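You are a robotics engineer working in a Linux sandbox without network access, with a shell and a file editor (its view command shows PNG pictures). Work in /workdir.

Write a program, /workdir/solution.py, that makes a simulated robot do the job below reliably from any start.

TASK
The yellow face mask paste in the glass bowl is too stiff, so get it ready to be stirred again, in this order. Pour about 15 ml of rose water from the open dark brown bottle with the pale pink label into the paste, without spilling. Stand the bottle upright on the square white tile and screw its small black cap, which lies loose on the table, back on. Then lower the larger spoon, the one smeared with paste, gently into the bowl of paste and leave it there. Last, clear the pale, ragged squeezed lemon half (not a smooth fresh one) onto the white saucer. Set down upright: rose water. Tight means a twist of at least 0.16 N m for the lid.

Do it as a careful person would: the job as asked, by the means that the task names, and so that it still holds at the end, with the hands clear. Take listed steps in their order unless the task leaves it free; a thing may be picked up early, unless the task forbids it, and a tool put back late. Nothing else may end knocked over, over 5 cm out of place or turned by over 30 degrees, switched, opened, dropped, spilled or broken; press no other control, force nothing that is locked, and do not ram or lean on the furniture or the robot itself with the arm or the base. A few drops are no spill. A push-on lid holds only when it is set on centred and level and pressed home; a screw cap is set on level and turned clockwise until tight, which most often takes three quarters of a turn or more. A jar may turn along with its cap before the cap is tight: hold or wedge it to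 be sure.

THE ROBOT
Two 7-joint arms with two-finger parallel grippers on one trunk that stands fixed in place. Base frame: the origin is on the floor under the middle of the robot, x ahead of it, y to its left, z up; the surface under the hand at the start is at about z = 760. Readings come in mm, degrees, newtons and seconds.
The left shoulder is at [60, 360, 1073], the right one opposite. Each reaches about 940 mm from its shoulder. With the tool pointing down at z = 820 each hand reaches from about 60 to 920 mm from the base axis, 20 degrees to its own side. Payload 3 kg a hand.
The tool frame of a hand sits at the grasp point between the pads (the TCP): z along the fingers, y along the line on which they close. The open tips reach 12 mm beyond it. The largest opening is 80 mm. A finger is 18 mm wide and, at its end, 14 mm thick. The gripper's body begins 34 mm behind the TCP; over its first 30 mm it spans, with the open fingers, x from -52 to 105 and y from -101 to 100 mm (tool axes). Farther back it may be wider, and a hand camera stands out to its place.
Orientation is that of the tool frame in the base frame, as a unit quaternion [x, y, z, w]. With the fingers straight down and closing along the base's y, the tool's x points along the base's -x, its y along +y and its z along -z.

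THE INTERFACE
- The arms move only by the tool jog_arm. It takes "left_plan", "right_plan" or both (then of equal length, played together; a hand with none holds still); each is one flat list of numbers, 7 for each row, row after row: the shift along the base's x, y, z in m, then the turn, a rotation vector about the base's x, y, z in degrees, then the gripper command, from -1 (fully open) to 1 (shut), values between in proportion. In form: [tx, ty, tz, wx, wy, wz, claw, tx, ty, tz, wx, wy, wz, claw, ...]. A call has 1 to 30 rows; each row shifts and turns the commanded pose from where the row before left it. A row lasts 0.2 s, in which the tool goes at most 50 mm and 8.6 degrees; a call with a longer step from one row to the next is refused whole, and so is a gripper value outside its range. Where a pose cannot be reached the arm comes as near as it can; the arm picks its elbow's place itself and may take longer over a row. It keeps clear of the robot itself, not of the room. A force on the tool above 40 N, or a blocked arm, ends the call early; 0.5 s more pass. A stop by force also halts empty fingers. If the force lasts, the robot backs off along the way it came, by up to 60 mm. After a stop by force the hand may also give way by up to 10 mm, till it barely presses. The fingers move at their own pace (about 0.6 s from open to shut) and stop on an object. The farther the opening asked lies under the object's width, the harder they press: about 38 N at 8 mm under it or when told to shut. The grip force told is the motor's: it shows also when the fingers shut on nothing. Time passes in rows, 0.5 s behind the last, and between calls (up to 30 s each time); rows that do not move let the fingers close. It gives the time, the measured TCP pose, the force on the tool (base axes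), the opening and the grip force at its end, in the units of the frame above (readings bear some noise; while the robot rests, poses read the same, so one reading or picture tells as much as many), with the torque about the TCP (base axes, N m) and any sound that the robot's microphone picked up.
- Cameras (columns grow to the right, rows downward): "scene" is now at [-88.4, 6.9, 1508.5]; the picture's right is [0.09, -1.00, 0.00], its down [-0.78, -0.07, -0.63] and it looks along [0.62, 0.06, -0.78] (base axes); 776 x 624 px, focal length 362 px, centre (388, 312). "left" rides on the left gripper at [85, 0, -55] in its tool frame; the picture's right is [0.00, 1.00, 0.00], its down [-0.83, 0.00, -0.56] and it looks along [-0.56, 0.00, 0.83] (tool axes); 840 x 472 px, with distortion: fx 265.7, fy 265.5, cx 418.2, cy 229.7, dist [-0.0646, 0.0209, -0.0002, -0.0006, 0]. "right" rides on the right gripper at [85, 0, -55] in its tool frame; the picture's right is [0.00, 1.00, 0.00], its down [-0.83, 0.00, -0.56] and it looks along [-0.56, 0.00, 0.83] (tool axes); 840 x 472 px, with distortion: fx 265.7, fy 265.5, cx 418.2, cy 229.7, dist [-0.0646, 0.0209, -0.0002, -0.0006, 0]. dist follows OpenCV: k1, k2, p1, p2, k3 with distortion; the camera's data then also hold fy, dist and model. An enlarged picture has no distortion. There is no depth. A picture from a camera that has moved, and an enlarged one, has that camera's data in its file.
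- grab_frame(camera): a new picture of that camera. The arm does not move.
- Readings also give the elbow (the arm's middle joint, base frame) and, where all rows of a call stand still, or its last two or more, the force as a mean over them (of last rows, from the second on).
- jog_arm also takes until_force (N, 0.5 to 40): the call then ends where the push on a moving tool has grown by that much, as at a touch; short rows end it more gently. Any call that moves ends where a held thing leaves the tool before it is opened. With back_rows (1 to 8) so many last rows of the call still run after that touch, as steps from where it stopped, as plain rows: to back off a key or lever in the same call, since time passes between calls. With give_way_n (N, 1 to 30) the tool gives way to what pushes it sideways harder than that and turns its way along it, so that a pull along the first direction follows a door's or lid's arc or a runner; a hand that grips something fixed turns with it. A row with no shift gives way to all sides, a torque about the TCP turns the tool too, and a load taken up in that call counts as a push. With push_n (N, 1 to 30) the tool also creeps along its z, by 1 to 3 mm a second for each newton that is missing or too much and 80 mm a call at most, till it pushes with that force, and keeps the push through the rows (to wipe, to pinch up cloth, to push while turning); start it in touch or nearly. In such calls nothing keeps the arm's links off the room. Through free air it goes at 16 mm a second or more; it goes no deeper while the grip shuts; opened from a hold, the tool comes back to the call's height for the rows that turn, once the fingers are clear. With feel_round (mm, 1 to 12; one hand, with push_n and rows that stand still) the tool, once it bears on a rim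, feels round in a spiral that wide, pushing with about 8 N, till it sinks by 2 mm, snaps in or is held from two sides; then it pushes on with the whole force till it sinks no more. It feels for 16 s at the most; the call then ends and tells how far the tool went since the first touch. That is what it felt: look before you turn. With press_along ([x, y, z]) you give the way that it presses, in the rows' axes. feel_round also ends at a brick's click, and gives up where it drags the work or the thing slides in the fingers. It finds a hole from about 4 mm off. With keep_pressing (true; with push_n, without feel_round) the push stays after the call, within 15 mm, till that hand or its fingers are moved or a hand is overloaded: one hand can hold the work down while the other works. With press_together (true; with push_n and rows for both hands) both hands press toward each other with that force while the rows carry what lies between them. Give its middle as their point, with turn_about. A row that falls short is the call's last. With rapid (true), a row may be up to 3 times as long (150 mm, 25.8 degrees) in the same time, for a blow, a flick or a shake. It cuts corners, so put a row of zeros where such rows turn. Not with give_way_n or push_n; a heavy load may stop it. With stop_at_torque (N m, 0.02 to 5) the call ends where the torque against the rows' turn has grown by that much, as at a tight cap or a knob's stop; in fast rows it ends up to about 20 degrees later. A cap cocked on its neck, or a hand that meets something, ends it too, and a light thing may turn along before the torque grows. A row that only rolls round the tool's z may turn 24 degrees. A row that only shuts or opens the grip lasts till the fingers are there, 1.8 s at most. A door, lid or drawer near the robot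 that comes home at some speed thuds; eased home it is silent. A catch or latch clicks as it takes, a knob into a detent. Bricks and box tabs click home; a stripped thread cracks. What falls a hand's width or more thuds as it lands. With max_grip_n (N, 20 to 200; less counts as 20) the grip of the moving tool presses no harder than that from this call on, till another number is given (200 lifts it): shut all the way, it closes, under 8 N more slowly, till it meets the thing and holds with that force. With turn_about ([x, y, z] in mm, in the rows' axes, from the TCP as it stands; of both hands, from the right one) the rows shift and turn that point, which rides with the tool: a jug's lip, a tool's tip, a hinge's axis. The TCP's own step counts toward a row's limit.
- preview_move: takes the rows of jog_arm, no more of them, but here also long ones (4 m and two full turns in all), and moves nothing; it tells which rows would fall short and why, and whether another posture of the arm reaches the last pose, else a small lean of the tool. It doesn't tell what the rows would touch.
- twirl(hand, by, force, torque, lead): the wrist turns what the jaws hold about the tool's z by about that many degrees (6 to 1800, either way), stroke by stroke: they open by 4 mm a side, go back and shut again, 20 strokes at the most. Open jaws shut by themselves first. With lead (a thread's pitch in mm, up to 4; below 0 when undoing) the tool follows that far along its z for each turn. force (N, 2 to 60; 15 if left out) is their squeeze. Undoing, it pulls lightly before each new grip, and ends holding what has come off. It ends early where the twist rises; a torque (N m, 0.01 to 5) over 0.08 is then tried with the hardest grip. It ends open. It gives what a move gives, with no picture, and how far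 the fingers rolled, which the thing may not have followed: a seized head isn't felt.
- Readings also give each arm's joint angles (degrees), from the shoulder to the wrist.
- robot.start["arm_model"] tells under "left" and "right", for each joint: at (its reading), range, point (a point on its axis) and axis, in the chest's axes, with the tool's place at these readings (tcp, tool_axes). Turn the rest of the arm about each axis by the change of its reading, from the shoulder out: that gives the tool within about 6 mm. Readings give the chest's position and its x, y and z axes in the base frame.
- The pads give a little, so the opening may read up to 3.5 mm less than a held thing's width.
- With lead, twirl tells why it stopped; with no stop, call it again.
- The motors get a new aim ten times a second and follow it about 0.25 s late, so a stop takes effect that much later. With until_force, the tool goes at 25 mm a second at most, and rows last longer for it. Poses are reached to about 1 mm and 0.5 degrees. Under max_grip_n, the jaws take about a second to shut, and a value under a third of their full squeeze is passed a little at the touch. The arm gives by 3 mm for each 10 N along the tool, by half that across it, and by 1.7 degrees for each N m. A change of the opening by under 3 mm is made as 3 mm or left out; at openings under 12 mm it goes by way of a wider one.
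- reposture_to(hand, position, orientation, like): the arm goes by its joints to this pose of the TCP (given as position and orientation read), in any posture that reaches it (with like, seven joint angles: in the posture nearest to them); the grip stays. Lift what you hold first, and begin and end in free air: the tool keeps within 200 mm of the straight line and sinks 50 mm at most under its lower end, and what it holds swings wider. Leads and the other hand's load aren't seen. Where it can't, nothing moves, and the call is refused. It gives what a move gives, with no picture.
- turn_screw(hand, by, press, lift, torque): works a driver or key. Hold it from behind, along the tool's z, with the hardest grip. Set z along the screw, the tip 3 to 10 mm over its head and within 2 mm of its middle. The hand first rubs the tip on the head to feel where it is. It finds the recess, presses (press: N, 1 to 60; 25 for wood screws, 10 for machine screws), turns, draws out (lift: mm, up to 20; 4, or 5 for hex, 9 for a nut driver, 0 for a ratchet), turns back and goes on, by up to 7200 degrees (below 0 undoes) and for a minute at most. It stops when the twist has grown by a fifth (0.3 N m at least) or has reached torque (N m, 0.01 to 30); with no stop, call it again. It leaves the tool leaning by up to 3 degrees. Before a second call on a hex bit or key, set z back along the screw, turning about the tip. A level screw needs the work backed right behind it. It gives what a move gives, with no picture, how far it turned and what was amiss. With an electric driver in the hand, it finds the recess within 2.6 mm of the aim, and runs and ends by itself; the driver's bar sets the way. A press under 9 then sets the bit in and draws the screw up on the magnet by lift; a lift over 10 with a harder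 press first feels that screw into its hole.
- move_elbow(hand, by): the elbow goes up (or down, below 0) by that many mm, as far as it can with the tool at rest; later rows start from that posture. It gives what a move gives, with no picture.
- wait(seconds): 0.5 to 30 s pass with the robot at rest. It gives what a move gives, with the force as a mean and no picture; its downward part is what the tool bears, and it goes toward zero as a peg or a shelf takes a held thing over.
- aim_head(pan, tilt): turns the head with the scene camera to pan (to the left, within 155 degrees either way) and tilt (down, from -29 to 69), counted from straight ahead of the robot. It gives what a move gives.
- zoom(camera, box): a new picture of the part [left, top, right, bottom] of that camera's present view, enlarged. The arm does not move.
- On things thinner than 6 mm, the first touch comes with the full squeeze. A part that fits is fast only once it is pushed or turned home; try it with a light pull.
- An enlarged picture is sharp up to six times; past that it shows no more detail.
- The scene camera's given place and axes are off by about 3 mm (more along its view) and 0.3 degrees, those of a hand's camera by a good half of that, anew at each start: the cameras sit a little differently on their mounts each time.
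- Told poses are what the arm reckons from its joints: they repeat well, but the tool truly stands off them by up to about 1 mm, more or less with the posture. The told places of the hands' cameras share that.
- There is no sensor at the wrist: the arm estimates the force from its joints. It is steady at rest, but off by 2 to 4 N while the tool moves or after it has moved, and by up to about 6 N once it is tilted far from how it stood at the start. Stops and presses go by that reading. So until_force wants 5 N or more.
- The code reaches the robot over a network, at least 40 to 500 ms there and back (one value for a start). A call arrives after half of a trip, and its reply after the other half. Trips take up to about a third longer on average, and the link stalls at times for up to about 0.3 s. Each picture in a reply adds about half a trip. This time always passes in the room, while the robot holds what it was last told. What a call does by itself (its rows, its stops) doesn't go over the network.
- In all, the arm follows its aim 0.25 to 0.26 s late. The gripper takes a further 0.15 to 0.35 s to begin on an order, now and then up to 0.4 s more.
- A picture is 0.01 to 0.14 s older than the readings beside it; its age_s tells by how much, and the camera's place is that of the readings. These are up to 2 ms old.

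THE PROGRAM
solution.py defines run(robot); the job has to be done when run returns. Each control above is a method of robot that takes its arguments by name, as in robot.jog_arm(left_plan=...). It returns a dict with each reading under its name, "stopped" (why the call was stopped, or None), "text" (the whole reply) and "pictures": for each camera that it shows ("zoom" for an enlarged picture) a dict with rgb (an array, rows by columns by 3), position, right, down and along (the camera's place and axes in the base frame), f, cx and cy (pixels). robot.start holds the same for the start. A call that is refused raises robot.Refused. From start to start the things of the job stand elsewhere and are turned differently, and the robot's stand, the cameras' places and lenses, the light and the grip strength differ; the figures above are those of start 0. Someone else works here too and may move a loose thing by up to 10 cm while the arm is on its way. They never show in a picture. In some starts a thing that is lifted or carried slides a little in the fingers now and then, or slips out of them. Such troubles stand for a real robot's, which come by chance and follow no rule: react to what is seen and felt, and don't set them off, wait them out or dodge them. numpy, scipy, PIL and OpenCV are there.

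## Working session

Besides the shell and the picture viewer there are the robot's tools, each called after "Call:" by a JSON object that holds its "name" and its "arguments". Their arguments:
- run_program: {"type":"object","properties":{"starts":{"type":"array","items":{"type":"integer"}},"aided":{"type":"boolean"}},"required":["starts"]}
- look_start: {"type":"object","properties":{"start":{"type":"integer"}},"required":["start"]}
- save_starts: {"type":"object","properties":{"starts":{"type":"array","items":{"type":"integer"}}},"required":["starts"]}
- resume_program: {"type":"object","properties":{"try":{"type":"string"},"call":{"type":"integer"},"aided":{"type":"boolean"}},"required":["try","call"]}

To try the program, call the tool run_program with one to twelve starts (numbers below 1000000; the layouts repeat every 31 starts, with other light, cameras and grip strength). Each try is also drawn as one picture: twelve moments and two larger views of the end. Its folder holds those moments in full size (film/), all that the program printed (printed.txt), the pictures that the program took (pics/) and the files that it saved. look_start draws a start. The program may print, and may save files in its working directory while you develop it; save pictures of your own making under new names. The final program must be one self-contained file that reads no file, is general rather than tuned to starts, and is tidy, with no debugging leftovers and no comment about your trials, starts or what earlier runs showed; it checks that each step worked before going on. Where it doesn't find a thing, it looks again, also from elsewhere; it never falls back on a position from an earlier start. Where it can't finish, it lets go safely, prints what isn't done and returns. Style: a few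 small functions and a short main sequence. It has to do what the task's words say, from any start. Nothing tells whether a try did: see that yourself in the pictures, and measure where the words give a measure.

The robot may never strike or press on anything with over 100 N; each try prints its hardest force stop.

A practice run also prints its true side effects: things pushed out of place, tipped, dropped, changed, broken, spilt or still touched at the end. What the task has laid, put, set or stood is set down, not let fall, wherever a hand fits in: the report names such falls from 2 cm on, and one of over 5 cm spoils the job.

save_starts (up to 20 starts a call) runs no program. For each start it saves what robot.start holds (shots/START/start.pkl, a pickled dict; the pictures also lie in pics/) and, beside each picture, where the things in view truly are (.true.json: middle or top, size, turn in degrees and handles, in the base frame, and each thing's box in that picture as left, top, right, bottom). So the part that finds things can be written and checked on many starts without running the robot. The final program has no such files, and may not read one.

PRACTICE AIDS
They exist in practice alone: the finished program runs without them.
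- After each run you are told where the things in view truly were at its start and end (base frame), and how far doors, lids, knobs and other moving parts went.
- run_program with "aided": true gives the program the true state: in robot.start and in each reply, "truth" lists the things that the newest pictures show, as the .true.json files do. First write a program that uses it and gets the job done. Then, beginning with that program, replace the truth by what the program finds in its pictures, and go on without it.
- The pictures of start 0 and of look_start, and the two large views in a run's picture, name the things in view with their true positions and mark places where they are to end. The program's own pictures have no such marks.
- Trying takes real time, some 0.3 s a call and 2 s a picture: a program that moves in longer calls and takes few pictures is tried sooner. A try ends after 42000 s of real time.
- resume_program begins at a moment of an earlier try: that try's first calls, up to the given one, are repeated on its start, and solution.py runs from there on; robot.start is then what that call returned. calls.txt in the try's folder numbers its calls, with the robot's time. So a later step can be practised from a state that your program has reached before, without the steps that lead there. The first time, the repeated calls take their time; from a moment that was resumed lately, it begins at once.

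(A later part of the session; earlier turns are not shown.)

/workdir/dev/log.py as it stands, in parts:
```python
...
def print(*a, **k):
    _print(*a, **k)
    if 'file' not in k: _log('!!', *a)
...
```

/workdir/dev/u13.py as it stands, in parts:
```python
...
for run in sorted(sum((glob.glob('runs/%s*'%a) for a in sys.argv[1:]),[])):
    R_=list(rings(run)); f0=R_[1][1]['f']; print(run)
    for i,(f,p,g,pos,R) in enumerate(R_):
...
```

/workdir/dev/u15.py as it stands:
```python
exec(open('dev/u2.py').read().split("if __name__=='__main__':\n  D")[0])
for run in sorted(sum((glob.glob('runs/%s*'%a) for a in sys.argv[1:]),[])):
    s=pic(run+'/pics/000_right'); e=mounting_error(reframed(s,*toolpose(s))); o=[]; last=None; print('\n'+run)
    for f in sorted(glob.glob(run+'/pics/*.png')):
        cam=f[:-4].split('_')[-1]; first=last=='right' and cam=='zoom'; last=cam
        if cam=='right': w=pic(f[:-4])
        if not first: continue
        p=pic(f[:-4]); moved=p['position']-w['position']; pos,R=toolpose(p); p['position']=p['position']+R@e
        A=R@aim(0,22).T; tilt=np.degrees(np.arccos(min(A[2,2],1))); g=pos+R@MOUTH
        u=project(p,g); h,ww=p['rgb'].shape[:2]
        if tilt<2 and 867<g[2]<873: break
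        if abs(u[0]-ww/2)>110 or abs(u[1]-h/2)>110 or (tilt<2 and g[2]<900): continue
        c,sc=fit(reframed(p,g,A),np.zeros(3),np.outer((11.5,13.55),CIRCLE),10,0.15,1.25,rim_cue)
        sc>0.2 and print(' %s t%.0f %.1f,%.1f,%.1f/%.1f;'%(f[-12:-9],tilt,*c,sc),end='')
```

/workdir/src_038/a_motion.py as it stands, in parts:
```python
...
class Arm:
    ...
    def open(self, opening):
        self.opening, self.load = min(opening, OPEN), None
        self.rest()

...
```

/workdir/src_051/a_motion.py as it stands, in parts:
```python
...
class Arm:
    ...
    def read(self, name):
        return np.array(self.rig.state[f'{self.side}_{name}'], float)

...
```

Call:
{"name": "run_program", "arguments": {"starts": [1073,1074,1075,1076,1077,1078,1079,1080,1081,1082,1094,1098]}}

```text
start 1073: the program ran to its end; ended at 874 s after 541 calls; force stops 0; side effects: none; picture: runs/051_start1073/film.png
truly, at the start (base frame, mm): rose water bottle middle [494.0, 107.0, 811.0], turned 125.0 degrees; glass mixing bowl middle [719.0, -156.0, 784.0], turned -104.0 degrees; white test tile middle [392.0, -237.0, 763.0], turned 79.0 degrees; dessert spoon middle [383.0, 166.0, 767.0], turned 103.0 degrees; squeezed lemon half middle [618.0, 125.0, 775.0]; saucer middle [879.0, 320.0, 770.0], turned 69.0 degrees; lid middle [440.0, 10.0, 770.0], turned 90.0 degrees; dial middle [465.0, 485.0, 808.0], turned to 0.0 degrees (shut 0.0, open 355.0); empty glass bowl middle [625.0, 475.0, 784.0], turned 90.0 degrees; kitchen timer middle [465.0, 485.0, 777.0], turned 70.0 degrees; teaspoon middle [485.0, -435.0, 767.0], turned 98.0 degrees; lid middle [355.0, -455.0, 841.0], turned 110.0 degrees; lid middle [615.0, 600.0, 842.0], turned 90.0 degrees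; cornflour tub middle [355.0, -455.0, 801.0], turned 110.0 degrees; small glass jar middle [615.0, 600.0, 803.0], turned 90.0 degrees; fresh lemon half middle [785.0, -355.0, 774.0]
truly, at the end (base frame, mm): rose water bottle middle [391.0, -238.0, 818.0], turned 95.0 degrees; glass mixing bowl middle [719.0, -156.0, 784.0], turned -104.0 degrees; white test tile middle [392.0, -237.0, 763.0], turned 79.0 degrees; dessert spoon middle [383.0, 166.0, 767.0], turned 103.0 degrees; squeezed lemon half middle [618.0, 125.0, 775.0]; saucer middle [879.0, 320.0, 770.0], turned 69.0 degrees; lid middle [355.0, -455.0, 841.0], turned 110.0 degrees; lid middle [360.0, -575.0, 852.0], turned 125.0 degrees; dial middle [465.0, 485.0, 808.0], turned to 0.0 degrees (shut 0.0, open 355.0); cornflour tub middle [355.0, -455.0, 801.0], turned 110.0 degrees; lid middle [475.0, -585.0, 829.0], turned 130.0 degrees; honey jar middle [360.0, -575.0, 808.0], turned 125.0 degrees; kitchen timer middle [465.0, 485.0, 777.0], turned 70.0 degrees; teaspoon middle [485.0, -435.0, 767.0], turned 98.0 degrees; turmeric jar middle [475.0, -585.0, 796.0], turned 130.0 degrees; lid middle [615.0, 600.0, 842.0], turned 90.0 degrees
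truly, parts that move: dial turns from 0 (shut) to 355 (open) degrees: 0 at the start, 0 to 0 on the way, 0 at the end; kitchen scale tare button slides from 0 (shut) to 2 (open) mm: -0 at the start, -0 to -0 on the way, -0 at the end
Trying to pour the rose water: the bottle does not sit right in the fingers
Trying to screw the cap on: there is no free way for the hand
Trying to screw the cap on: there is no free way for the hand
Trying to screw the cap on: there is no free way for the hand
Trying to screw the cap on: there is no free way for the hand
Trying to screw the cap on: there is no free way for the hand
Trying to screw the cap on: there is no free way for the hand
Trying to screw the cap on: there is no free way for the hand
Trying to screw the cap on: there is no free way for the hand
Not done: screw the cap on; lay the spoon in the bowl; clear the lemon onto the saucer

start 1074: the program ran to its end; ended at 762 s after 482 calls; force stops 1, the hardest at 40 N; side effects: none; picture: runs/051_start1074/film.png
truly, at the start (base frame, mm): rose water bottle middle [591.0, 100.0, 811.0], turned 167.0 degrees; glass mixing bowl middle [771.0, -102.0, 784.0], turned 32.0 degrees; white test tile middle [640.0, -284.0, 763.0], turned -33.0 degrees; dessert spoon middle [498.0, 272.0, 767.0], turned 140.0 degrees; squeezed lemon half middle [718.0, 76.0, 775.0]; saucer middle [889.0, 210.0, 770.0], turned -26.0 degrees; lid middle [540.0, -40.0, 770.0], turned 90.0 degrees; dial middle [565.0, 435.0, 808.0], turned to 0.0 degrees (shut 0.0, open 355.0); lid middle [455.0, -505.0, 841.0], turned 110.0 degrees; kitchen timer middle [565.0, 435.0, 777.0], turned 70.0 degrees; teaspoon middle [585.0, -485.0, 767.0], turned 98.0 degrees;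 cornflour tub middle [455.0, -505.0, 801.0], turned 110.0 degrees
truly, at the end (base frame, mm): rose water bottle middle [641.0, -285.0, 818.0], turned -176.0 degrees; glass mixing bowl middle [771.0, -102.0, 784.0], turned 32.0 degrees; white test tile middle [640.0, -284.0, 763.0], turned -33.0 degrees; dessert spoon middle [817.0, -118.0, 803.0], turned 160.0 degrees; squeezed lemon half middle [875.0, 211.0, 779.0]; saucer middle [889.0, 211.0, 770.0], turned -26.0 degrees; lid middle [455.0, -505.0, 841.0], turned 110.0 degrees; lid middle [460.0, -625.0, 852.0], turned 125.0 degrees; cornflour tub middle [455.0, -505.0, 801.0], turned 110.0 degrees; dial middle [565.0, 435.0, 808.0], turned to 0.0 degrees (shut 0.0, open 355.0); honey jar middle [460.0, -625.0, 808.0], turned 125.0 degrees; kitchen timer middle [565.0, 435.0, 777.0], turned 70.0 degrees; lid middle [641.0, -285.0, 863.0], turned 149.0 degrees; lid middle [575.0, -635.0, 829.0], turned 130.0 degrees; kitchen scale middle [515.0, 585.0, 769.0], turned 90.0 degrees; teaspoon middle [585.0, -485.0, 767.0], turned 98.0 degrees
truly, parts that move: dial turns from 0 (shut) to 355 (open) degrees: 0 at the start, 0 to 0 on the way, 0 at the end; kitchen scale tare button slides from 0 (shut) to 2 (open) mm: -0 at the start, -0 to -0 on the way, -0 at the end
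Trying to pour the rose water: the bowl seems to have been moved
Trying to pour the rose water: the bottle does not sit right in the fingers
Trying to pour the rose water: the bottle does not sit right in the fingers
Done.

start 1075: the program ran to its end; ended at 646 s after 394 calls; force stops 0; side effects: none; picture: runs/051_start1075/film.png
truly, at the start (base frame, mm): rose water bottle middle [362.0, -141.0, 811.0], turned -78.0 degrees; glass mixing bowl middle [706.0, 25.0, 784.0], turned 142.0 degrees; white test tile middle [609.0, -188.0, 763.0], turned 58.0 degrees; dessert spoon middle [346.0, 185.0, 767.0], turned -90.0 degrees; squeezed lemon half middle [568.0, 125.0, 775.0]; saucer middle [802.0, 225.0, 770.0], turned -64.0 degrees; lid middle [390.0, 10.0, 770.0], turned 90.0 degrees; teaspoon middle [435.0, -435.0, 767.0], turned 98.0 degrees; lid middle [305.0, -455.0, 841.0], turned 110.0 degrees; dial middle [415.0, 485.0, 808.0], turned to 0.0 degrees (shut 0.0, open 355.0); empty glass bowl middle [575.0, 475.0, 784.0], turned 90.0 degrees; cornflour tub middle [305.0, -455.0, 801.0], turned 110.0 degrees; fresh lemon half middle [735.0, -355.0, 774.0]; kitchen timer middle [415.0, 485.0, 777.0], turned 70.0 degrees
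truly, at the end (base frame, mm): rose water bottle middle [610.0, -189.0, 818.0], turned -105.0 degrees; glass mixing bowl middle [706.0, 25.0, 784.0], turned 142.0 degrees; white test tile middle [609.0, -188.0, 763.0], turned 58.0 degrees; dessert spoon middle [754.0, 17.0, 803.0], turned 170.0 degrees; squeezed lemon half middle [799.0, 226.0, 779.0]; saucer middle [801.0, 225.0, 770.0], turned -64.0 degrees; lid middle [305.0, -455.0, 841.0], turned 110.0 degrees; lid middle [310.0, -575.0, 852.0], turned 125.0 degrees; dial middle [415.0, 485.0, 808.0], turned to 0.0 degrees (shut 0.0, open 355.0); lid middle [425.0, -585.0, 829.0], turned 130.0 degrees; cornflour tub middle [305.0, -455.0, 801.0], turned 110.0 degrees; kitchen timer middle [415.0, 485.0, 777.0], turned 70.0 degrees; teaspoon middle [435.0, -435.0, 767.0], turned 98.0 degrees; lid middle [565.0, 600.0, 842.0], turned 90.0 degrees; honey jar middle [310.0, -575.0, 808.0], turned 125.0 degrees; turmeric jar middle [425.0, -585.0, 796.0], turned 130.0 degrees
truly, parts that move: dial turns from 0 (shut) to 355 (open) degrees: 0 at the start, 0 to 0 on the way, 0 at the end; kitchen scale tare button slides from 0 (shut) to 2 (open) mm: -0 at the start, -0 to -0 on the way, -0 at the end
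Trying to lay the spoon in the bowl: the right arm has stopped in row 7 (right hand): the held thing left the tool; the commanded pose is now the measured one
Trying to lay the spoon in the bowl: the right arm has stopped in row 3 (right hand): the held thing left the tool; the commanded pose is now the measured one
Trying to lay the spoon in the bowl: the right arm has stopped in row 3 (right hand): the held thing left the tool; the commanded pose is now the measured one
Done.

start 1076: the program ran to its end; ended at 652 s after 458 calls; force stops 0; side effects: none; picture: runs/051_start1076/film.png
truly, at the start (base frame, mm): rose water bottle middle [514.0, -2.0, 811.0], turned -112.0 degrees; glass mixing bowl middle [685.0, -81.0, 784.0], turned 70.0 degrees; white test tile middle [514.0, -295.0, 763.0], turned -33.0 degrees; dessert spoon middle [368.0, 117.0, 767.0], turned -147.0 degrees; squeezed lemon half middle [618.0, 75.0, 775.0]; saucer middle [629.0, 229.0, 770.0], turned 109.0 degrees; dial middle [465.0, 435.0, 808.0], turned to 0.0 degrees (shut 0.0, open 355.0); fresh lemon half middle [785.0, -405.0, 774.0]; teaspoon middle [485.0, -485.0, 767.0], turned 98.0 degrees; kitchen timer middle [465.0, 435.0, 777.0], turned 70.0 degrees; lid middle [440.0, -40.0, 770.0], turned 90.0 degrees; empty glass bowl middle [625.0, 425.0, 784.0], turned 90.0 degrees; lid middle [355.0, -505.0, 841.0], turned 110.0 degrees; fresh lemon half middle [805.0, -495.0, 773.0]; cornflour tub middle [355.0, -505.0, 801.0], turned 110.0 degrees; lemon juicer middle [610.0, -600.0, 797.0], turned 120.0 degrees
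truly, at the end (base frame, mm): rose water bottle middle [515.0, -295.0, 818.0], turned -154.0 degrees; glass mixing bowl middle [685.0, -81.0, 784.0], turned 70.0 degrees; white test tile middle [514.0, -295.0, 763.0], turned -33.0 degrees; dessert spoon middle [368.0, 117.0, 767.0], turned -147.0 degrees; squeezed lemon half middle [618.0, 75.0, 775.0]; saucer middle [629.0, 229.0, 770.0], turned 109.0 degrees; lid middle [355.0, -505.0, 841.0], turned 110.0 degrees; dial middle [465.0, 435.0, 808.0], turned to 0.0 degrees (shut 0.0, open 355.0); lid middle [360.0, -625.0, 852.0], turned 125.0 degrees; cornflour tub middle [355.0, -505.0, 801.0], turned 110.0 degrees; kitchen timer middle [465.0, 435.0, 777.0], turned 70.0 degrees; lid middle [475.0, -635.0, 829.0], turned 130.0 degrees; teaspoon middle [485.0, -485.0, 767.0], turned 98.0 degrees; lid middle [615.0, 550.0, 842.0], turned 90.0 degrees; honey jar middle [360.0, -625.0, 808.0], turned 125.0 degrees; kitchen scale middle [415.0, 585.0, 769.0], turned 90.0 degrees
truly, parts that move: dial turns from 0 (shut) to 355 (open) degrees: 0 at the start, 0 to 0 on the way, 0 at the end; kitchen scale tare button slides from 0 (shut) to 2 (open) mm: -0 at the start, -0 to -0 on the way, -0 at the end
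Trying to pour the rose water: the bottle does not sit right in the fingers
Trying to screw the cap on: the left arm has stopped in row 3 (left hand): the held thing left the tool; the commanded pose is now the measured one
Trying to screw the cap on: the cap does not lie with its opening down
Trying to screw the cap on: the cap does not lie with its opening down
Trying to screw the cap on: the cap is no longer to be seen where it was
While clearing the hands: the left hand fell short of its aim
While clearing the hands: the left hand fell short of its aim
Trying to screw the cap on: the cap does not lie with its opening down
Trying to screw the cap on: the cap is no longer to be seen where it was
While clearing the hands: the left hand fell short of its aim
While clearing the hands: the left hand fell short of its aim
Trying to screw the cap on: the cap does not lie with its opening down
Trying to screw the cap on: the cap is no longer to be seen where it was
While clearing the hands: the left hand fell short of its aim
While clearing the hands: the left hand fell short of its aim
Not done: screw the cap on; lay the spoon in the bowl; clear the lemon onto the saucer

start 1077: the program ran to its end; ended at 831 s after 508 calls; force stops 0; side effects: none; picture: runs/051_start1077/film.png
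truly, at the start (base frame, mm): rose water bottle middle [782.0, -244.0, 811.0], turned 168.0 degrees; glass mixing bowl middle [890.0, -108.0, 784.0], turned 101.0 degrees; white test tile middle [577.0, -199.0, 763.0], turned -39.0 degrees; dessert spoon middle [527.0, 173.0, 767.0], turned 8.0 degrees; squeezed lemon half middle [718.0, 75.0, 775.0]; saucer middle [911.0, 164.0, 770.0], turned 6.0 degrees; dial middle [565.0, 435.0, 808.0], turned to 0.0 degrees (shut 0.0, open 355.0); kitchen timer middle [565.0, 435.0, 777.0], turned 70.0 degrees; lid middle [455.0, -505.0, 841.0], turned 110.0 degrees; teaspoon middle [585.0, -485.0, 767.0], turned 98.0 degrees; empty glass bowl middle [725.0, 425.0, 784.0], turned 90.0 degrees; cornflour tub middle [455.0, -505.0, 801.0], turned 110.0 degrees; lid middle [540.0, -40.0, 770.0], turned 90.0 degrees; lid middle [715.0, 550.0, 842.0], turned 90.0 degrees; lid middle [460.0, -625.0, 852.0], turned 125.0 degrees; lid middle [575.0, -635.0, 829.0], turned 130.0 degrees
truly, at the end (base frame, mm): rose water bottle middle [581.0, -202.0, 818.0], turned -145.0 degrees; glass mixing bowl middle [890.0, -108.0, 784.0], turned 101.0 degrees; white test tile middle [577.0, -199.0, 763.0], turned -39.0 degrees; dessert spoon middle [842.0, -98.0, 803.0], turned -10.0 degrees; squeezed lemon half middle [899.0, 167.0, 779.0]; saucer middle [910.0, 164.0, 770.0], turned 6.0 degrees; lid middle [455.0, -505.0, 841.0], turned 110.0 degrees; lid middle [460.0, -625.0, 852.0], turned 125.0 degrees; cornflour tub middle [455.0, -505.0, 801.0], turned 110.0 degrees; dial middle [565.0, 435.0, 808.0], turned to 0.0 degrees (shut 0.0, open 355.0); honey jar middle [460.0, -625.0, 808.0], turned 125.0 degrees; kitchen timer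 middle [565.0, 435.0, 777.0], turned 70.0 degrees; lid middle [575.0, -635.0, 829.0], turned 130.0 degrees; lid middle [581.0, -202.0, 863.0], turned 150.0 degrees; kitchen scale middle [515.0, 585.0, 769.0], turned 90.0 degrees; teaspoon middle [585.0, -485.0, 767.0], turned 98.0 degrees
truly, parts that move: dial turns from 0 (shut) to 355 (open) degrees: 0 at the start, 0 to 0 on the way, 0 at the end; kitchen scale tare button slides from 0 (shut) to 2 (open) mm: -0 at the start, -0 to -0 on the way, -0 at the end
Trying to pour the rose water: the bottle does not sit right in the fingers
While clearing the hands: the right hand fell short of its aim
Trying to pour the rose water: the bottle does not sit right in the fingers
Trying to pour the rose water: the bottle does not sit right in the fingers
Trying to lay the spoon in the bowl: the spoon seems to have been moved
Done.

start 1078: the program ran to its end; ended at 429 s after 275 calls; force stops 0; side effects: none; picture: runs/051_start1078/film.png
truly, at the start (base frame, mm): rose water bottle middle [537.0, -309.0, 811.0], turned 27.0 degrees; glass mixing bowl middle [843.0, -219.0, 784.0], turned 34.0 degrees; white test tile middle [587.0, -178.0, 763.0], turned 38.0 degrees; dessert spoon middle [413.0, 21.0, 767.0], turned 151.0 degrees; squeezed lemon half middle [618.0, 25.0, 775.0]; saucer middle [582.0, 193.0, 770.0], turned -178.0 degrees; lid middle [355.0, -555.0, 841.0], turned 110.0 degrees; lid middle [440.0, -90.0, 770.0], turned 90.0 degrees; cornflour tub middle [355.0, -555.0, 801.0], turned 110.0 degrees; teaspoon middle [485.0, -535.0, 767.0], turned 98.0 degrees; lid middle [360.0, -675.0, 852.0], turned 125.0 degrees; lid middle [475.0, -685.0, 829.0], turned 130.0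 degrees; honey jar middle [360.0, -675.0, 808.0], turned 125.0 degrees; turmeric jar middle [475.0, -685.0, 796.0], turned 130.0 degrees; dial middle [465.0, 385.0, 808.0], turned to 0.0 degrees (shut 0.0, open 355.0); lemon juicer middle [610.0, -650.0, 797.0], turned 120.0 degrees
truly, at the end (base frame, mm): rose water bottle middle [587.0, -177.0, 818.0], turned 27.0 degrees; glass mixing bowl middle [843.0, -219.0, 784.0], turned 34.0 degrees; white test tile middle [587.0, -178.0, 763.0], turned 38.0 degrees; dessert spoon middle [801.0, -243.0, 803.0], turned 31.0 degrees; squeezed lemon half middle [583.0, 191.0, 779.0]; saucer middle [582.0, 193.0, 770.0], turned -178.0 degrees; lid middle [355.0, -555.0, 841.0], turned 110.0 degrees; dial middle [465.0, 385.0, 808.0], turned to 0.0 degrees (shut 0.0, open 355.0); cornflour tub middle [355.0, -555.0, 801.0], turned 110.0 degrees; kitchen timer middle [465.0, 385.0, 777.0], turned 70.0 degrees; lid middle [615.0, 500.0, 842.0], turned 90.0 degrees; lid middle [360.0, -675.0, 852.0], turned 125.0 degrees; kitchen scale middle [415.0, 535.0, 769.0], turned 90.0 degrees; teaspoon middle [485.0, -535.0, 767.0], turned 98.0 degrees; lid middle [475.0, -685.0, 829.0], turned 130.0 degrees; kitchen scale tare button middle [501.0, 590.0, 779.0], slid to -0.0 (shut 0.0, open 2.0)
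truly, parts that move: dial turns from 0 (shut) to 355 (open) degrees: 0 at the start, 0 to 0 on the way, 0 at the end; kitchen scale tare button slides from 0 (shut) to 2 (open) mm: -0 at the start, -0 to -0 on the way, -0 at the end
Done.

start 1079: the program ran to its end; ended at 483 s after 312 calls; force stops 0; side effects: none; picture: runs/051_start1079/film.png
truly, at the start (base frame, mm): rose water bottle middle [318.0, -113.0, 811.0], turned 64.0 degrees; glass mixing bowl middle [743.0, -140.0, 784.0], turned 57.0 degrees; white test tile middle [475.0, -124.0, 763.0], turned 1.0 degrees; dessert spoon middle [369.0, 83.0, 767.0], turned 149.0 degrees; squeezed lemon half middle [568.0, 25.0, 775.0]; saucer middle [713.0, 118.0, 770.0], turned -167.0 degrees; lid middle [390.0, -90.0, 770.0], turned 90.0 degrees; teaspoon middle [435.0, -535.0, 767.0], turned 98.0 degrees; lid middle [305.0, -555.0, 841.0], turned 110.0 degrees; empty glass bowl middle [575.0, 375.0, 784.0], turned 90.0 degrees; fresh lemon half middle [735.0, -455.0, 774.0]; cornflour tub middle [305.0, -555.0, 801.0], turned 110.0 degrees; dial middle [415.0, 385.0, 808.0], turned to 0.0 degrees (shut 0.0, open 355.0)
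truly, at the end (base frame, mm): rose water bottle middle [475.0, -124.0, 818.0], turned 33.0 degrees; glass mixing bowl middle [743.0, -140.0, 784.0], turned 57.0 degrees; white test tile middle [475.0, -124.0, 763.0], turned 1.0 degrees; dessert spoon middle [726.0, -94.0, 803.0], turned -70.0 degrees; squeezed lemon half middle [714.0, 115.0, 779.0]; saucer middle [713.0, 118.0, 770.0], turned -167.0 degrees; lid middle [305.0, -555.0, 841.0], turned 110.0 degrees; dial middle [415.0, 385.0, 808.0], turned to 0.0 degrees (shut 0.0, open 355.0); lid middle [565.0, 500.0, 842.0], turned 90.0 degrees; kitchen timer middle [415.0, 385.0, 777.0], turned 70.0 degrees; cornflour tub middle [305.0, -555.0, 801.0], turned 110.0 degrees; teaspoon middle [435.0, -535.0, 767.0], turned 98.0 degrees; kitchen scale middle [365.0, 535.0, 769.0], turned 90.0 degrees; lid middle [310.0, -675.0, 852.0], turned 125.0 degrees; small glass jar middle [565.0, 500.0, 803.0], turned 90.0 degrees; kitchen scale tare button middle [451.0, 590.0, 779.0], slid to -0.0 (shut 0.0, open 2.0)
truly, parts that move: dial turns from 0 (shut) to 355 (open) degrees: 0 at the start, 0 to 0 on the way, 0 at the end; kitchen scale tare button slides from 0 (shut) to 2 (open) mm: -0 at the start, -0 to -0 on the way, -0 at the end
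Trying to lay the spoon in the bowl: the right arm has stopped in row 5 (right hand): the held thing left the tool; the commanded pose is now the measured one
Done.

start 1080: the program ran to its end; ended at 576 s after 346 calls; force stops 0; side effects: none; picture: runs/051_start1080/film.png
truly, at the start (base frame, mm): rose water bottle middle [638.0, -123.0, 811.0], turned -58.0 degrees; glass mixing bowl middle [852.0, 36.0, 784.0], turned -81.0 degrees; white test tile middle [540.0, -251.0, 763.0], turned 130.0 degrees; dessert spoon middle [470.0, 289.0, 767.0], turned -75.0 degrees; squeezed lemon half middle [668.0, 125.0, 775.0]; saucer middle [923.0, 356.0, 770.0], turned -59.0 degrees; lid middle [490.0, 10.0, 770.0], turned 90.0 degrees; teaspoon middle [535.0, -435.0, 767.0], turned 98.0 degrees; dial middle [515.0, 485.0, 808.0], turned to 0.0 degrees (shut 0.0, open 355.0); fresh lemon half middle [835.0, -355.0, 774.0]; lid middle [405.0, -455.0, 841.0], turned 110.0 degrees; kitchen timer middle [515.0, 485.0, 777.0], turned 70.0 degrees; empty glass bowl middle [675.0, 475.0, 784.0], turned 90.0 degrees; cornflour tub middle [405.0, -455.0, 801.0], turned 110.0 degrees; lid middle [665.0, 600.0, 842.0], turned 90.0 degrees
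truly, at the end (base frame, mm): rose water bottle middle [542.0, -252.0, 818.0], turned 25.0 degrees; glass mixing bowl middle [852.0, 36.0, 784.0], turned -81.0 degrees; white test tile middle [540.0, -251.0, 763.0], turned 129.0 degrees; dessert spoon middle [845.0, 84.0, 802.0], turned -81.0 degrees; squeezed lemon half middle [911.0, 350.0, 779.0]; saucer middle [921.0, 353.0, 770.0], turned -59.0 degrees; lid middle [405.0, -455.0, 841.0], turned 110.0 degrees; lid middle [410.0, -575.0, 852.0], turned 125.0 degrees; cornflour tub middle [405.0, -455.0, 801.0], turned 110.0 degrees; dial middle [515.0, 485.0, 808.0], turned to 0.0 degrees (shut 0.0, open 355.0); lid middle [525.0, -585.0, 829.0], turned 130.0 degrees; lid middle [542.0, -252.0, 863.0], turned 161.0 degrees; honey jar middle [410.0, -575.0, 808.0], turned 125.0 degrees; kitchen timer middle [515.0, 485.0, 777.0], turned 70.0 degrees; teaspoon middle [535.0, -435.0, 767.0], turned 98.0 degrees; turmeric jar middle [525.0, -585.0, 796.0], turned 130.0 degrees
truly, parts that move: dial turns from 0 (shut) to 355 (open) degrees: 0 at the start, 0 to 0 on the way, 0 at the end; kitchen scale tare button slides from 0 (shut) to 2 (open) mm: -0 at the start, -0 to -0 on the way, -0 at the end
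Trying to pour the rose water: the bottle does not sit right in the fingers
While clearing the hands: the right hand fell short of its aim
Done.

start 1081: the program ran to its end; ended at 534 s after 277 calls; force stops 0; side effects: none; picture: runs/051_start1081/film.png
truly, at the start (base frame, mm): rose water bottle middle [397.0, -166.0, 811.0], turned 74.0 degrees; glass mixing bowl middle [688.0, -211.0, 784.0], turned -52.0 degrees; white test tile middle [499.0, -159.0, 763.0], turned -96.0 degrees; dessert spoon middle [376.0, 101.0, 767.0], turned -90.0 degrees; squeezed lemon half middle [568.0, 25.0, 775.0]; saucer middle [639.0, 184.0, 770.0], turned -116.0 degrees; lid middle [390.0, -90.0, 770.0], turned 90.0 degrees; teaspoon middle [435.0, -535.0, 767.0], turned 98.0 degrees; dial middle [415.0, 385.0, 808.0], turned to 0.0 degrees (shut 0.0, open 355.0); fresh lemon half middle [735.0, -455.0, 774.0]; lid middle [305.0, -555.0, 841.0], turned 110.0 degrees; kitchen timer middle [415.0, 385.0, 777.0], turned 70.0 degrees; cornflour tub middle [305.0, -555.0, 801.0], turned 110.0 degrees
truly, at the end (base frame, mm): rose water bottle middle [500.0, -158.0, 818.0], turned 74.0 degrees; glass mixing bowl middle [688.0, -211.0, 784.0], turned -52.0 degrees; white test tile middle [499.0, -159.0, 763.0], turned -96.0 degrees; dessert spoon middle [642.0, -194.0, 803.0], turned -19.0 degrees; squeezed lemon half middle [639.0, 183.0, 779.0]; saucer middle [639.0, 186.0, 770.0], turned -116.0 degrees; lid middle [305.0, -555.0, 841.0], turned 110.0 degrees; dial middle [415.0, 385.0, 808.0], turned to 0.0 degrees (shut 0.0, open 355.0); lid middle [565.0, 500.0, 842.0], turned 90.0 degrees; kitchen timer middle [415.0, 385.0, 777.0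], turned 70.0 degrees; cornflour tub middle [305.0, -555.0, 801.0], turned 110.0 degrees; teaspoon middle [435.0, -535.0, 767.0], turned 98.0 degrees; kitchen scale middle [365.0, 535.0, 769.0], turned 90.0 degrees; lid middle [310.0, -675.0, 852.0], turned 125.0 degrees; small glass jar middle [565.0, 500.0, 803.0], turned 90.0 degrees; kitchen scale tare button middle [451.0, 590.0, 779.0], slid to -0.0 (shut 0.0, open 2.0)
truly, parts that move: dial turns from 0 (shut) to 355 (open) degrees: 0 at the start, 0 to 0 on the way, 0 at the end; kitchen scale tare button slides from 0 (shut) to 2 (open) mm: -0 at the start, -0 to -0 on the way, -0 at the end
Done.

start 1082: the program ran to its end; ended at 464 s after 275 calls; force stops 0; side effects: none; picture: runs/051_start1082/film.png
truly, at the start (base frame, mm): rose water bottle middle [731.0, -128.0, 811.0], turned -5.0 degrees; glass mixing bowl middle [826.0, -197.0, 784.0], turned -92.0 degrees; white test tile middle [479.0, -354.0, 763.0], turned 69.0 degrees; dessert spoon middle [439.0, 103.0, 767.0], turned 123.0 degrees; squeezed lemon half middle [668.0, -25.0, 775.0]; saucer middle [885.0, 9.0, 770.0], turned 178.0 degrees; lid middle [490.0, -140.0, 770.0], turned 90.0 degrees; lid middle [405.0, -605.0, 841.0], turned 110.0 degrees; dial middle [515.0, 335.0, 808.0], turned to 0.0 degrees (shut 0.0, open 355.0); teaspoon middle [535.0, -585.0, 767.0], turned 98.0 degrees; kitchen timer middle [515.0, 335.0, 777.0], turned 70.0 degrees; cornflour tub middle [405.0, -605.0, 801.0], turned 110.0 degrees; empty glass bowl middle [675.0, 325.0, 784.0], turned 90.0 degrees
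truly, at the end (base frame, mm): rose water bottle middle [482.0, -357.0, 818.0], turned -95.0 degrees; glass mixing bowl middle [826.0, -197.0, 784.0], turned -92.0 degrees; white test tile middle [479.0, -354.0, 763.0], turned 69.0 degrees; dessert spoon middle [875.0, -195.0, 803.0], turned -180.0 degrees; squeezed lemon half middle [863.0, 20.0, 781.0]; saucer middle [884.0, 10.0, 770.0], turned 178.0 degrees; lid middle [482.0, -357.0, 863.0], turned 149.0 degrees; lid middle [405.0, -605.0, 841.0], turned 110.0 degrees; dial middle [515.0, 335.0, 808.0], turned to 0.0 degrees (shut 0.0, open 355.0); kitchen scale middle [465.0, 485.0, 769.0], turned 90.0 degrees; cornflour tub middle [405.0, -605.0, 801.0], turned 110.0 degrees; kitchen timer middle [515.0, 335.0, 777.0], turned 70.0 degrees; lid middle [665.0, 450.0, 842.0], turned 90.0 degrees; kitchen scale tare button middle [551.0, 540.0, 779.0], slid to -0.0 (shut 0.0, open 2.0); lid middle [410.0, -725.0, 852.0], turned 125.0 degrees; teaspoon middle [535.0, -585.0, 767.0], turned 98.0 degrees
truly, parts that move: dial turns from 0 (shut) to 355 (open) degrees: 0 at the start, 0 to 0 on the way, 0 at the end; kitchen scale tare button slides from 0 (shut) to 2 (open) mm: -0 at the start, -0 to -0 on the way, -0 at the end
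Done.

start 1094: the program ran to its end; ended at 554 s after 279 calls; force stops 0; side effects: none; picture: runs/051_start1094/film.png
truly, at the start (base frame, mm): rose water bottle middle [557.0, -31.0, 811.0], turned -62.0 degrees; glass mixing bowl middle [852.0, -106.0, 784.0], turned -126.0 degrees; white test tile middle [475.0, -225.0, 763.0], turned 71.0 degrees; dessert spoon middle [433.0, 155.0, 767.0], turned -142.0 degrees; squeezed lemon half middle [618.0, 75.0, 775.0]; saucer middle [668.0, 268.0, 770.0], turned -10.0 degrees; teaspoon middle [485.0, -485.0, 767.0], turned 98.0 degrees; fresh lemon half middle [785.0, -405.0, 774.0]; lid middle [355.0, -505.0, 841.0], turned 110.0 degrees; empty glass bowl middle [625.0, 425.0, 784.0], turned 90.0 degrees; lemon juicer middle [610.0, -600.0, 797.0], turned 120.0 degrees; dial middle [465.0, 435.0, 808.0], turned to 0.0 degrees (shut 0.0, open 355.0); cornflour tub middle [355.0, -505.0, 801.0], turned 110.0 degrees; lid middle [475.0, -635.0, 829.0], turned 130.0 degrees; fresh lemon half middle [805.0, -495.0, 773.0]; kitchen timer middle [465.0, 435.0, 777.0], turned 70.0 degrees
truly, at the end (base frame, mm): rose water bottle middle [478.0, -227.0, 818.0], turned -95.0 degrees; glass mixing bowl middle [852.0, -106.0, 784.0], turned -126.0 degrees; white test tile middle [475.0, -225.0, 763.0], turned 71.0 degrees; dessert spoon middle [815.0, -74.0, 803.0], turned -40.0 degrees; squeezed lemon half middle [667.0, 271.0, 779.0]; saucer middle [668.0, 268.0, 770.0], turned -10.0 degrees; lid middle [355.0, -505.0, 841.0], turned 110.0 degrees; dial middle [465.0, 435.0, 808.0], turned to 0.0 degrees (shut 0.0, open 355.0); lid middle [360.0, -625.0, 852.0], turned 125.0 degrees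; cornflour tub middle [355.0, -505.0, 801.0], turned 110.0 degrees; lid middle [478.0, -227.0, 863.0], turned 157.0 degrees; kitchen timer middle [465.0, 435.0, 777.0], turned 70.0 degrees; lid middle [475.0, -635.0, 829.0], turned 130.0 degrees; teaspoon middle [485.0, -485.0, 767.0], turned 98.0 degrees; lid middle [615.0, 550.0, 842.0], turned 90.0 degrees; honey jar middle [360.0, -625.0, 808.0], turned 125.0 degrees
truly, parts that move: dial turns from 0 (shut) to 355 (open) degrees: 0 at the start, 0 to 0 on the way, 0 at the end; kitchen scale tare button slides from 0 (shut) to 2 (open) mm: -0 at the start, -0 to -0 on the way, -0 at the end
Done.

start 1098: the program ran to its end; ended at 426 s after 275 calls; force stops 0; side effects: none; picture: runs/051_start1098/film.png
truly, at the start (base frame, mm): rose water bottle middle [655.0, -112.0, 811.0], turned -118.0 degrees; glass mixing bowl middle [583.0, 106.0, 784.0], turned 90.0 degrees; white test tile middle [533.0, -128.0, 763.0], turned -38.0 degrees; dessert spoon middle [545.0, 301.0, 767.0], turned -54.0 degrees; squeezed lemon half middle [718.0, 126.0, 775.0]; saucer middle [877.0, 80.0, 770.0], turned -98.0 degrees; dial middle [565.0, 485.0, 808.0], turned to 0.0 degrees (shut 0.0, open 355.0); lid middle [540.0, 10.0, 770.0], turned 90.0 degrees; kitchen timer middle [565.0, 485.0, 777.0], turned 70.0 degrees; empty glass bowl middle [725.0, 475.0, 784.0], turned 90.0 degrees; lid middle [455.0, -455.0, 841.0], turned 110.0 degrees; teaspoon middle [585.0, -435.0, 767.0], turned 98.0 degrees; lid middle [715.0, 600.0, 842.0], turned 90.0 degrees; cornflour tub middle [455.0, -455.0, 801.0], turned 110.0 degrees
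truly, at the end (base frame, mm): rose water bottle middle [532.0, -128.0, 818.0], turned -119.0 degrees; glass mixing bowl middle [583.0, 106.0, 784.0], turned 90.0 degrees; white test tile middle [533.0, -128.0, 763.0], turned -38.0 degrees; dessert spoon middle [593.0, 154.0, 803.0], turned -99.0 degrees; squeezed lemon half middle [869.0, 79.0, 779.0]; saucer middle [876.0, 80.0, 770.0], turned -98.0 degrees; lid middle [455.0, -455.0, 841.0], turned 110.0 degrees; lid middle [460.0, -575.0, 852.0], turned 125.0 degrees; cornflour tub middle [455.0, -455.0, 801.0], turned 110.0 degrees; honey jar middle [460.0, -575.0, 808.0], turned 125.0 degrees; dial middle [565.0, 485.0, 808.0], turned to 0.0 degrees (shut 0.0, open 355.0); lid middle [575.0, -585.0, 829.0], turned 130.0 degrees; kitchen timer middle [565.0, 485.0, 777.0], turned 70.0 degrees; teaspoon middle [585.0, -435.0, 767.0], turned 98.0 degrees; turmeric jar middle [575.0, -585.0, 796.0], turned 130.0 degrees; kitchen scale middle [515.0, 635.0, 769.0], turned 90.0 degrees
truly, parts that move: dial turns from 0 (shut) to 355 (open) degrees: 0 at the start, 0 to 0 on the way, 0 at the end
Done.
```

```bash
cd /workdir; timeout 560 python dev/u9.py 051
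```

```text
1073 56.5 (m9.0) 4.2[w2.9 l-0.0] | tile 4.8 ml 16.3
1074 64.0 (m9.0) 5.1[w3.9 l-0.3] | tile 5.3 ml 16.6
1075 57.4 (m9.0) 8.8[w8.2 l-0.1] (m13.0) 12.0[w9.6 l-0.6] | tile 11.4 ml 13.3
1076 65.7 (m9.0) 4.3[w5.0 l0.6] | tile 4.3 ml 16.4
1077 70.6 (m9.0) 2.8[w2.1 l-0.1] | tile 3.1 ml 15.0
1078 46.0 (m9.0) 8.5[w9.1 l0.2] (m13.2) 12.6[w14.3 l0.5] | tile 12.7 ml 14.8
1079 49.0 (m9.0) 10.3[w9.0 l-0.4] (m12.1) 13.5[w12.5 l-0.3] | tile 13.1 ml 15.2
1080 51.5 (m9.0) 8.5[w9.2 l0.2] (m13.2) 14.8[w15.5 l0.2] | tile 14.8 ml 17.2
1081 46.4 (m9.0) 9.7[w11.1 l0.4] (m12.5) 13.6[w15.5 l0.5] | tile 13.8 ml 16.1
1082 60.6 (m9.0) 9.2[w9.3 l0.1] (m12.8) 12.5[w15.3 l0.6] | tile 13.5 ml 15.7
1094 54.0 (m9.0) 9.8[w10.0 l-0.0] (m12.4) 13.3[w13.0 l-0.1] | tile 12.7 ml 14.8
1098 46.7 (m9.0) 8.5[w9.3 l0.3] (m13.2) 12.7[w14.0 l0.4] | tile 13.4 ml 15.6
```

```bash
cd /workdir; python - <<'E'
s=open('dev/u15.py').read()
s=s.replace("print('  ',f[-12:-9],'tilt %.0f'%tilt,c.round(1),'%.2f'%sc,'settling',moved.round(1))","sc>0.2 and print(' %s t%.0f %.1f,%.1f,%.1f/%.1f;'%(f[-12:-9],tilt,*c,sc),end='')").replace("print(run)","print('\\n'+run)")
open('dev/u15.py','w').write(s)
E
timeout 500 python dev/u15.py 051_start1073 051_start1074 051_start1076 051_start1077 051_start1080
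```

```text
runs/051_start1073
 053 t0 -0.4,-0.0,0.2/0.9; 057 t0 -0.4,0.0,0.2/0.9; 066 t58 -0.5,-0.0,0.2/1.0; 071 t71 -0.5,0.0,0.2/0.9; 079 t1 -0.5,0.0,0.2/0.8; 090 t58 -0.5,0.0,0.3/0.9; 156 t1 -0.5,0.3,0.2/0.8; 159 t0 -0.5,0.3,0.2/0.8; 168 t58 -0.6,0.3,0.1/0.9; 172 t72 -0.6,0.2,0.0/0.8; 179 t1 -0.6,0.3,0.1/0.7;
runs/051_start1074
 055 t1 0.9,-0.1,1.8/0.9; 059 t1 0.9,-0.1,1.8/0.9; 068 t58 2.4,-0.1,1.7/1.0; 194 t0 -0.6,-0.3,0.8/0.9; 197 t0 -0.6,-0.3,0.8/0.9; 206 t58 -0.7,-0.2,0.7/1.0; 210 t74 -0.6,-0.3,0.7/1.0; 217 t1 -0.7,-0.2,0.6/0.8; 227 t58 -0.7,-0.2,0.7/0.8; 231 t75 -0.7,-0.2,0.6/0.8; 293 t1 -0.8,-0.2,0.5/0.7; 297 t1 -0.8,-0.2,0.5/0.7; 305 t58 -0.8,-0.2,0.5/0.8; 309 t75 -0.8,-0.2,0.5/0.8; 316 t0 -0.8,-0.1,0.5/0.8;
runs/051_start1076
 051 t0 -0.8,0.0,0.8/0.8; 055 t0 -0.8,0.1,0.8/0.8; 064 t58 -0.8,0.1,0.8/0.9; 069 t74 -0.8,0.1,0.8/0.9; 077 t1 -0.8,0.1,0.8/0.7; 087 t58 1.0,0.3,0.8/0.8; 150 t1 -0.1,-0.2,1.3/0.7; 153 t1 -0.1,-0.2,1.3/0.7; 162 t58 -0.2,-0.1,1.2/0.8; 167 t76 -0.2,-0.1,1.3/0.8; 174 t1 -0.2,-0.1,1.3/0.6;
runs/051_start1077
 051 t0 -0.1,-0.4,1.3/0.8; 055 t0 -0.1,-0.4,1.3/0.8; 064 t58 1.7,-0.3,1.3/1.0; 069 t76 1.7,-0.3,1.4/1.0; 078 t1 1.7,-0.4,1.5/0.8; 089 t58 1.7,-0.3,1.4/0.9; 094 t77 2.4,-0.2,1.4/1.0; 155 t0 -0.7,-0.1,0.8/0.8; 159 t0 -0.7,-0.1,0.8/0.8; 168 t58 0.5,-0.1,0.8/1.0; 227 t0 -0.0,0.1,1.3/0.8; 230 t0 -0.1,0.1,1.3/0.8; 239 t58 -0.1,0.1,1.2/0.9; 297 t0 -0.7,-0.2,1.3/0.8; 300 t1 -0.7,-0.2,1.3/0.8; 308 t58 -0.7,-0.2,1.3/0.9; 313 t77 -0.7,-0.3,1.3/0.9; 319 t1 -0.7,-0.3,1.3/0.7;
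runs/051_start1080
 052 t0 -0.8,-0.2,0.3/0.8; 056 t0 -0.8,-0.2,0.3/0.8; 065 t58 1.5,-0.2,0.3/1.0; 128 t0 -0.3,0.1,0.3/0.8; 131 t0 -0.3,0.1,0.3/0.8; 141 t58 0.6,0.1,0.3/1.0; 145 t72 0.6,0.1,0.4/1.0; 152 t0 0.6,0.1,0.4/0.8; 163 t58 0.6,0.1,0.4/0.9; 167 t74 0.5,0.1,0.6/0.8; 174 t1 0.6,0.1,0.5/0.7;
```

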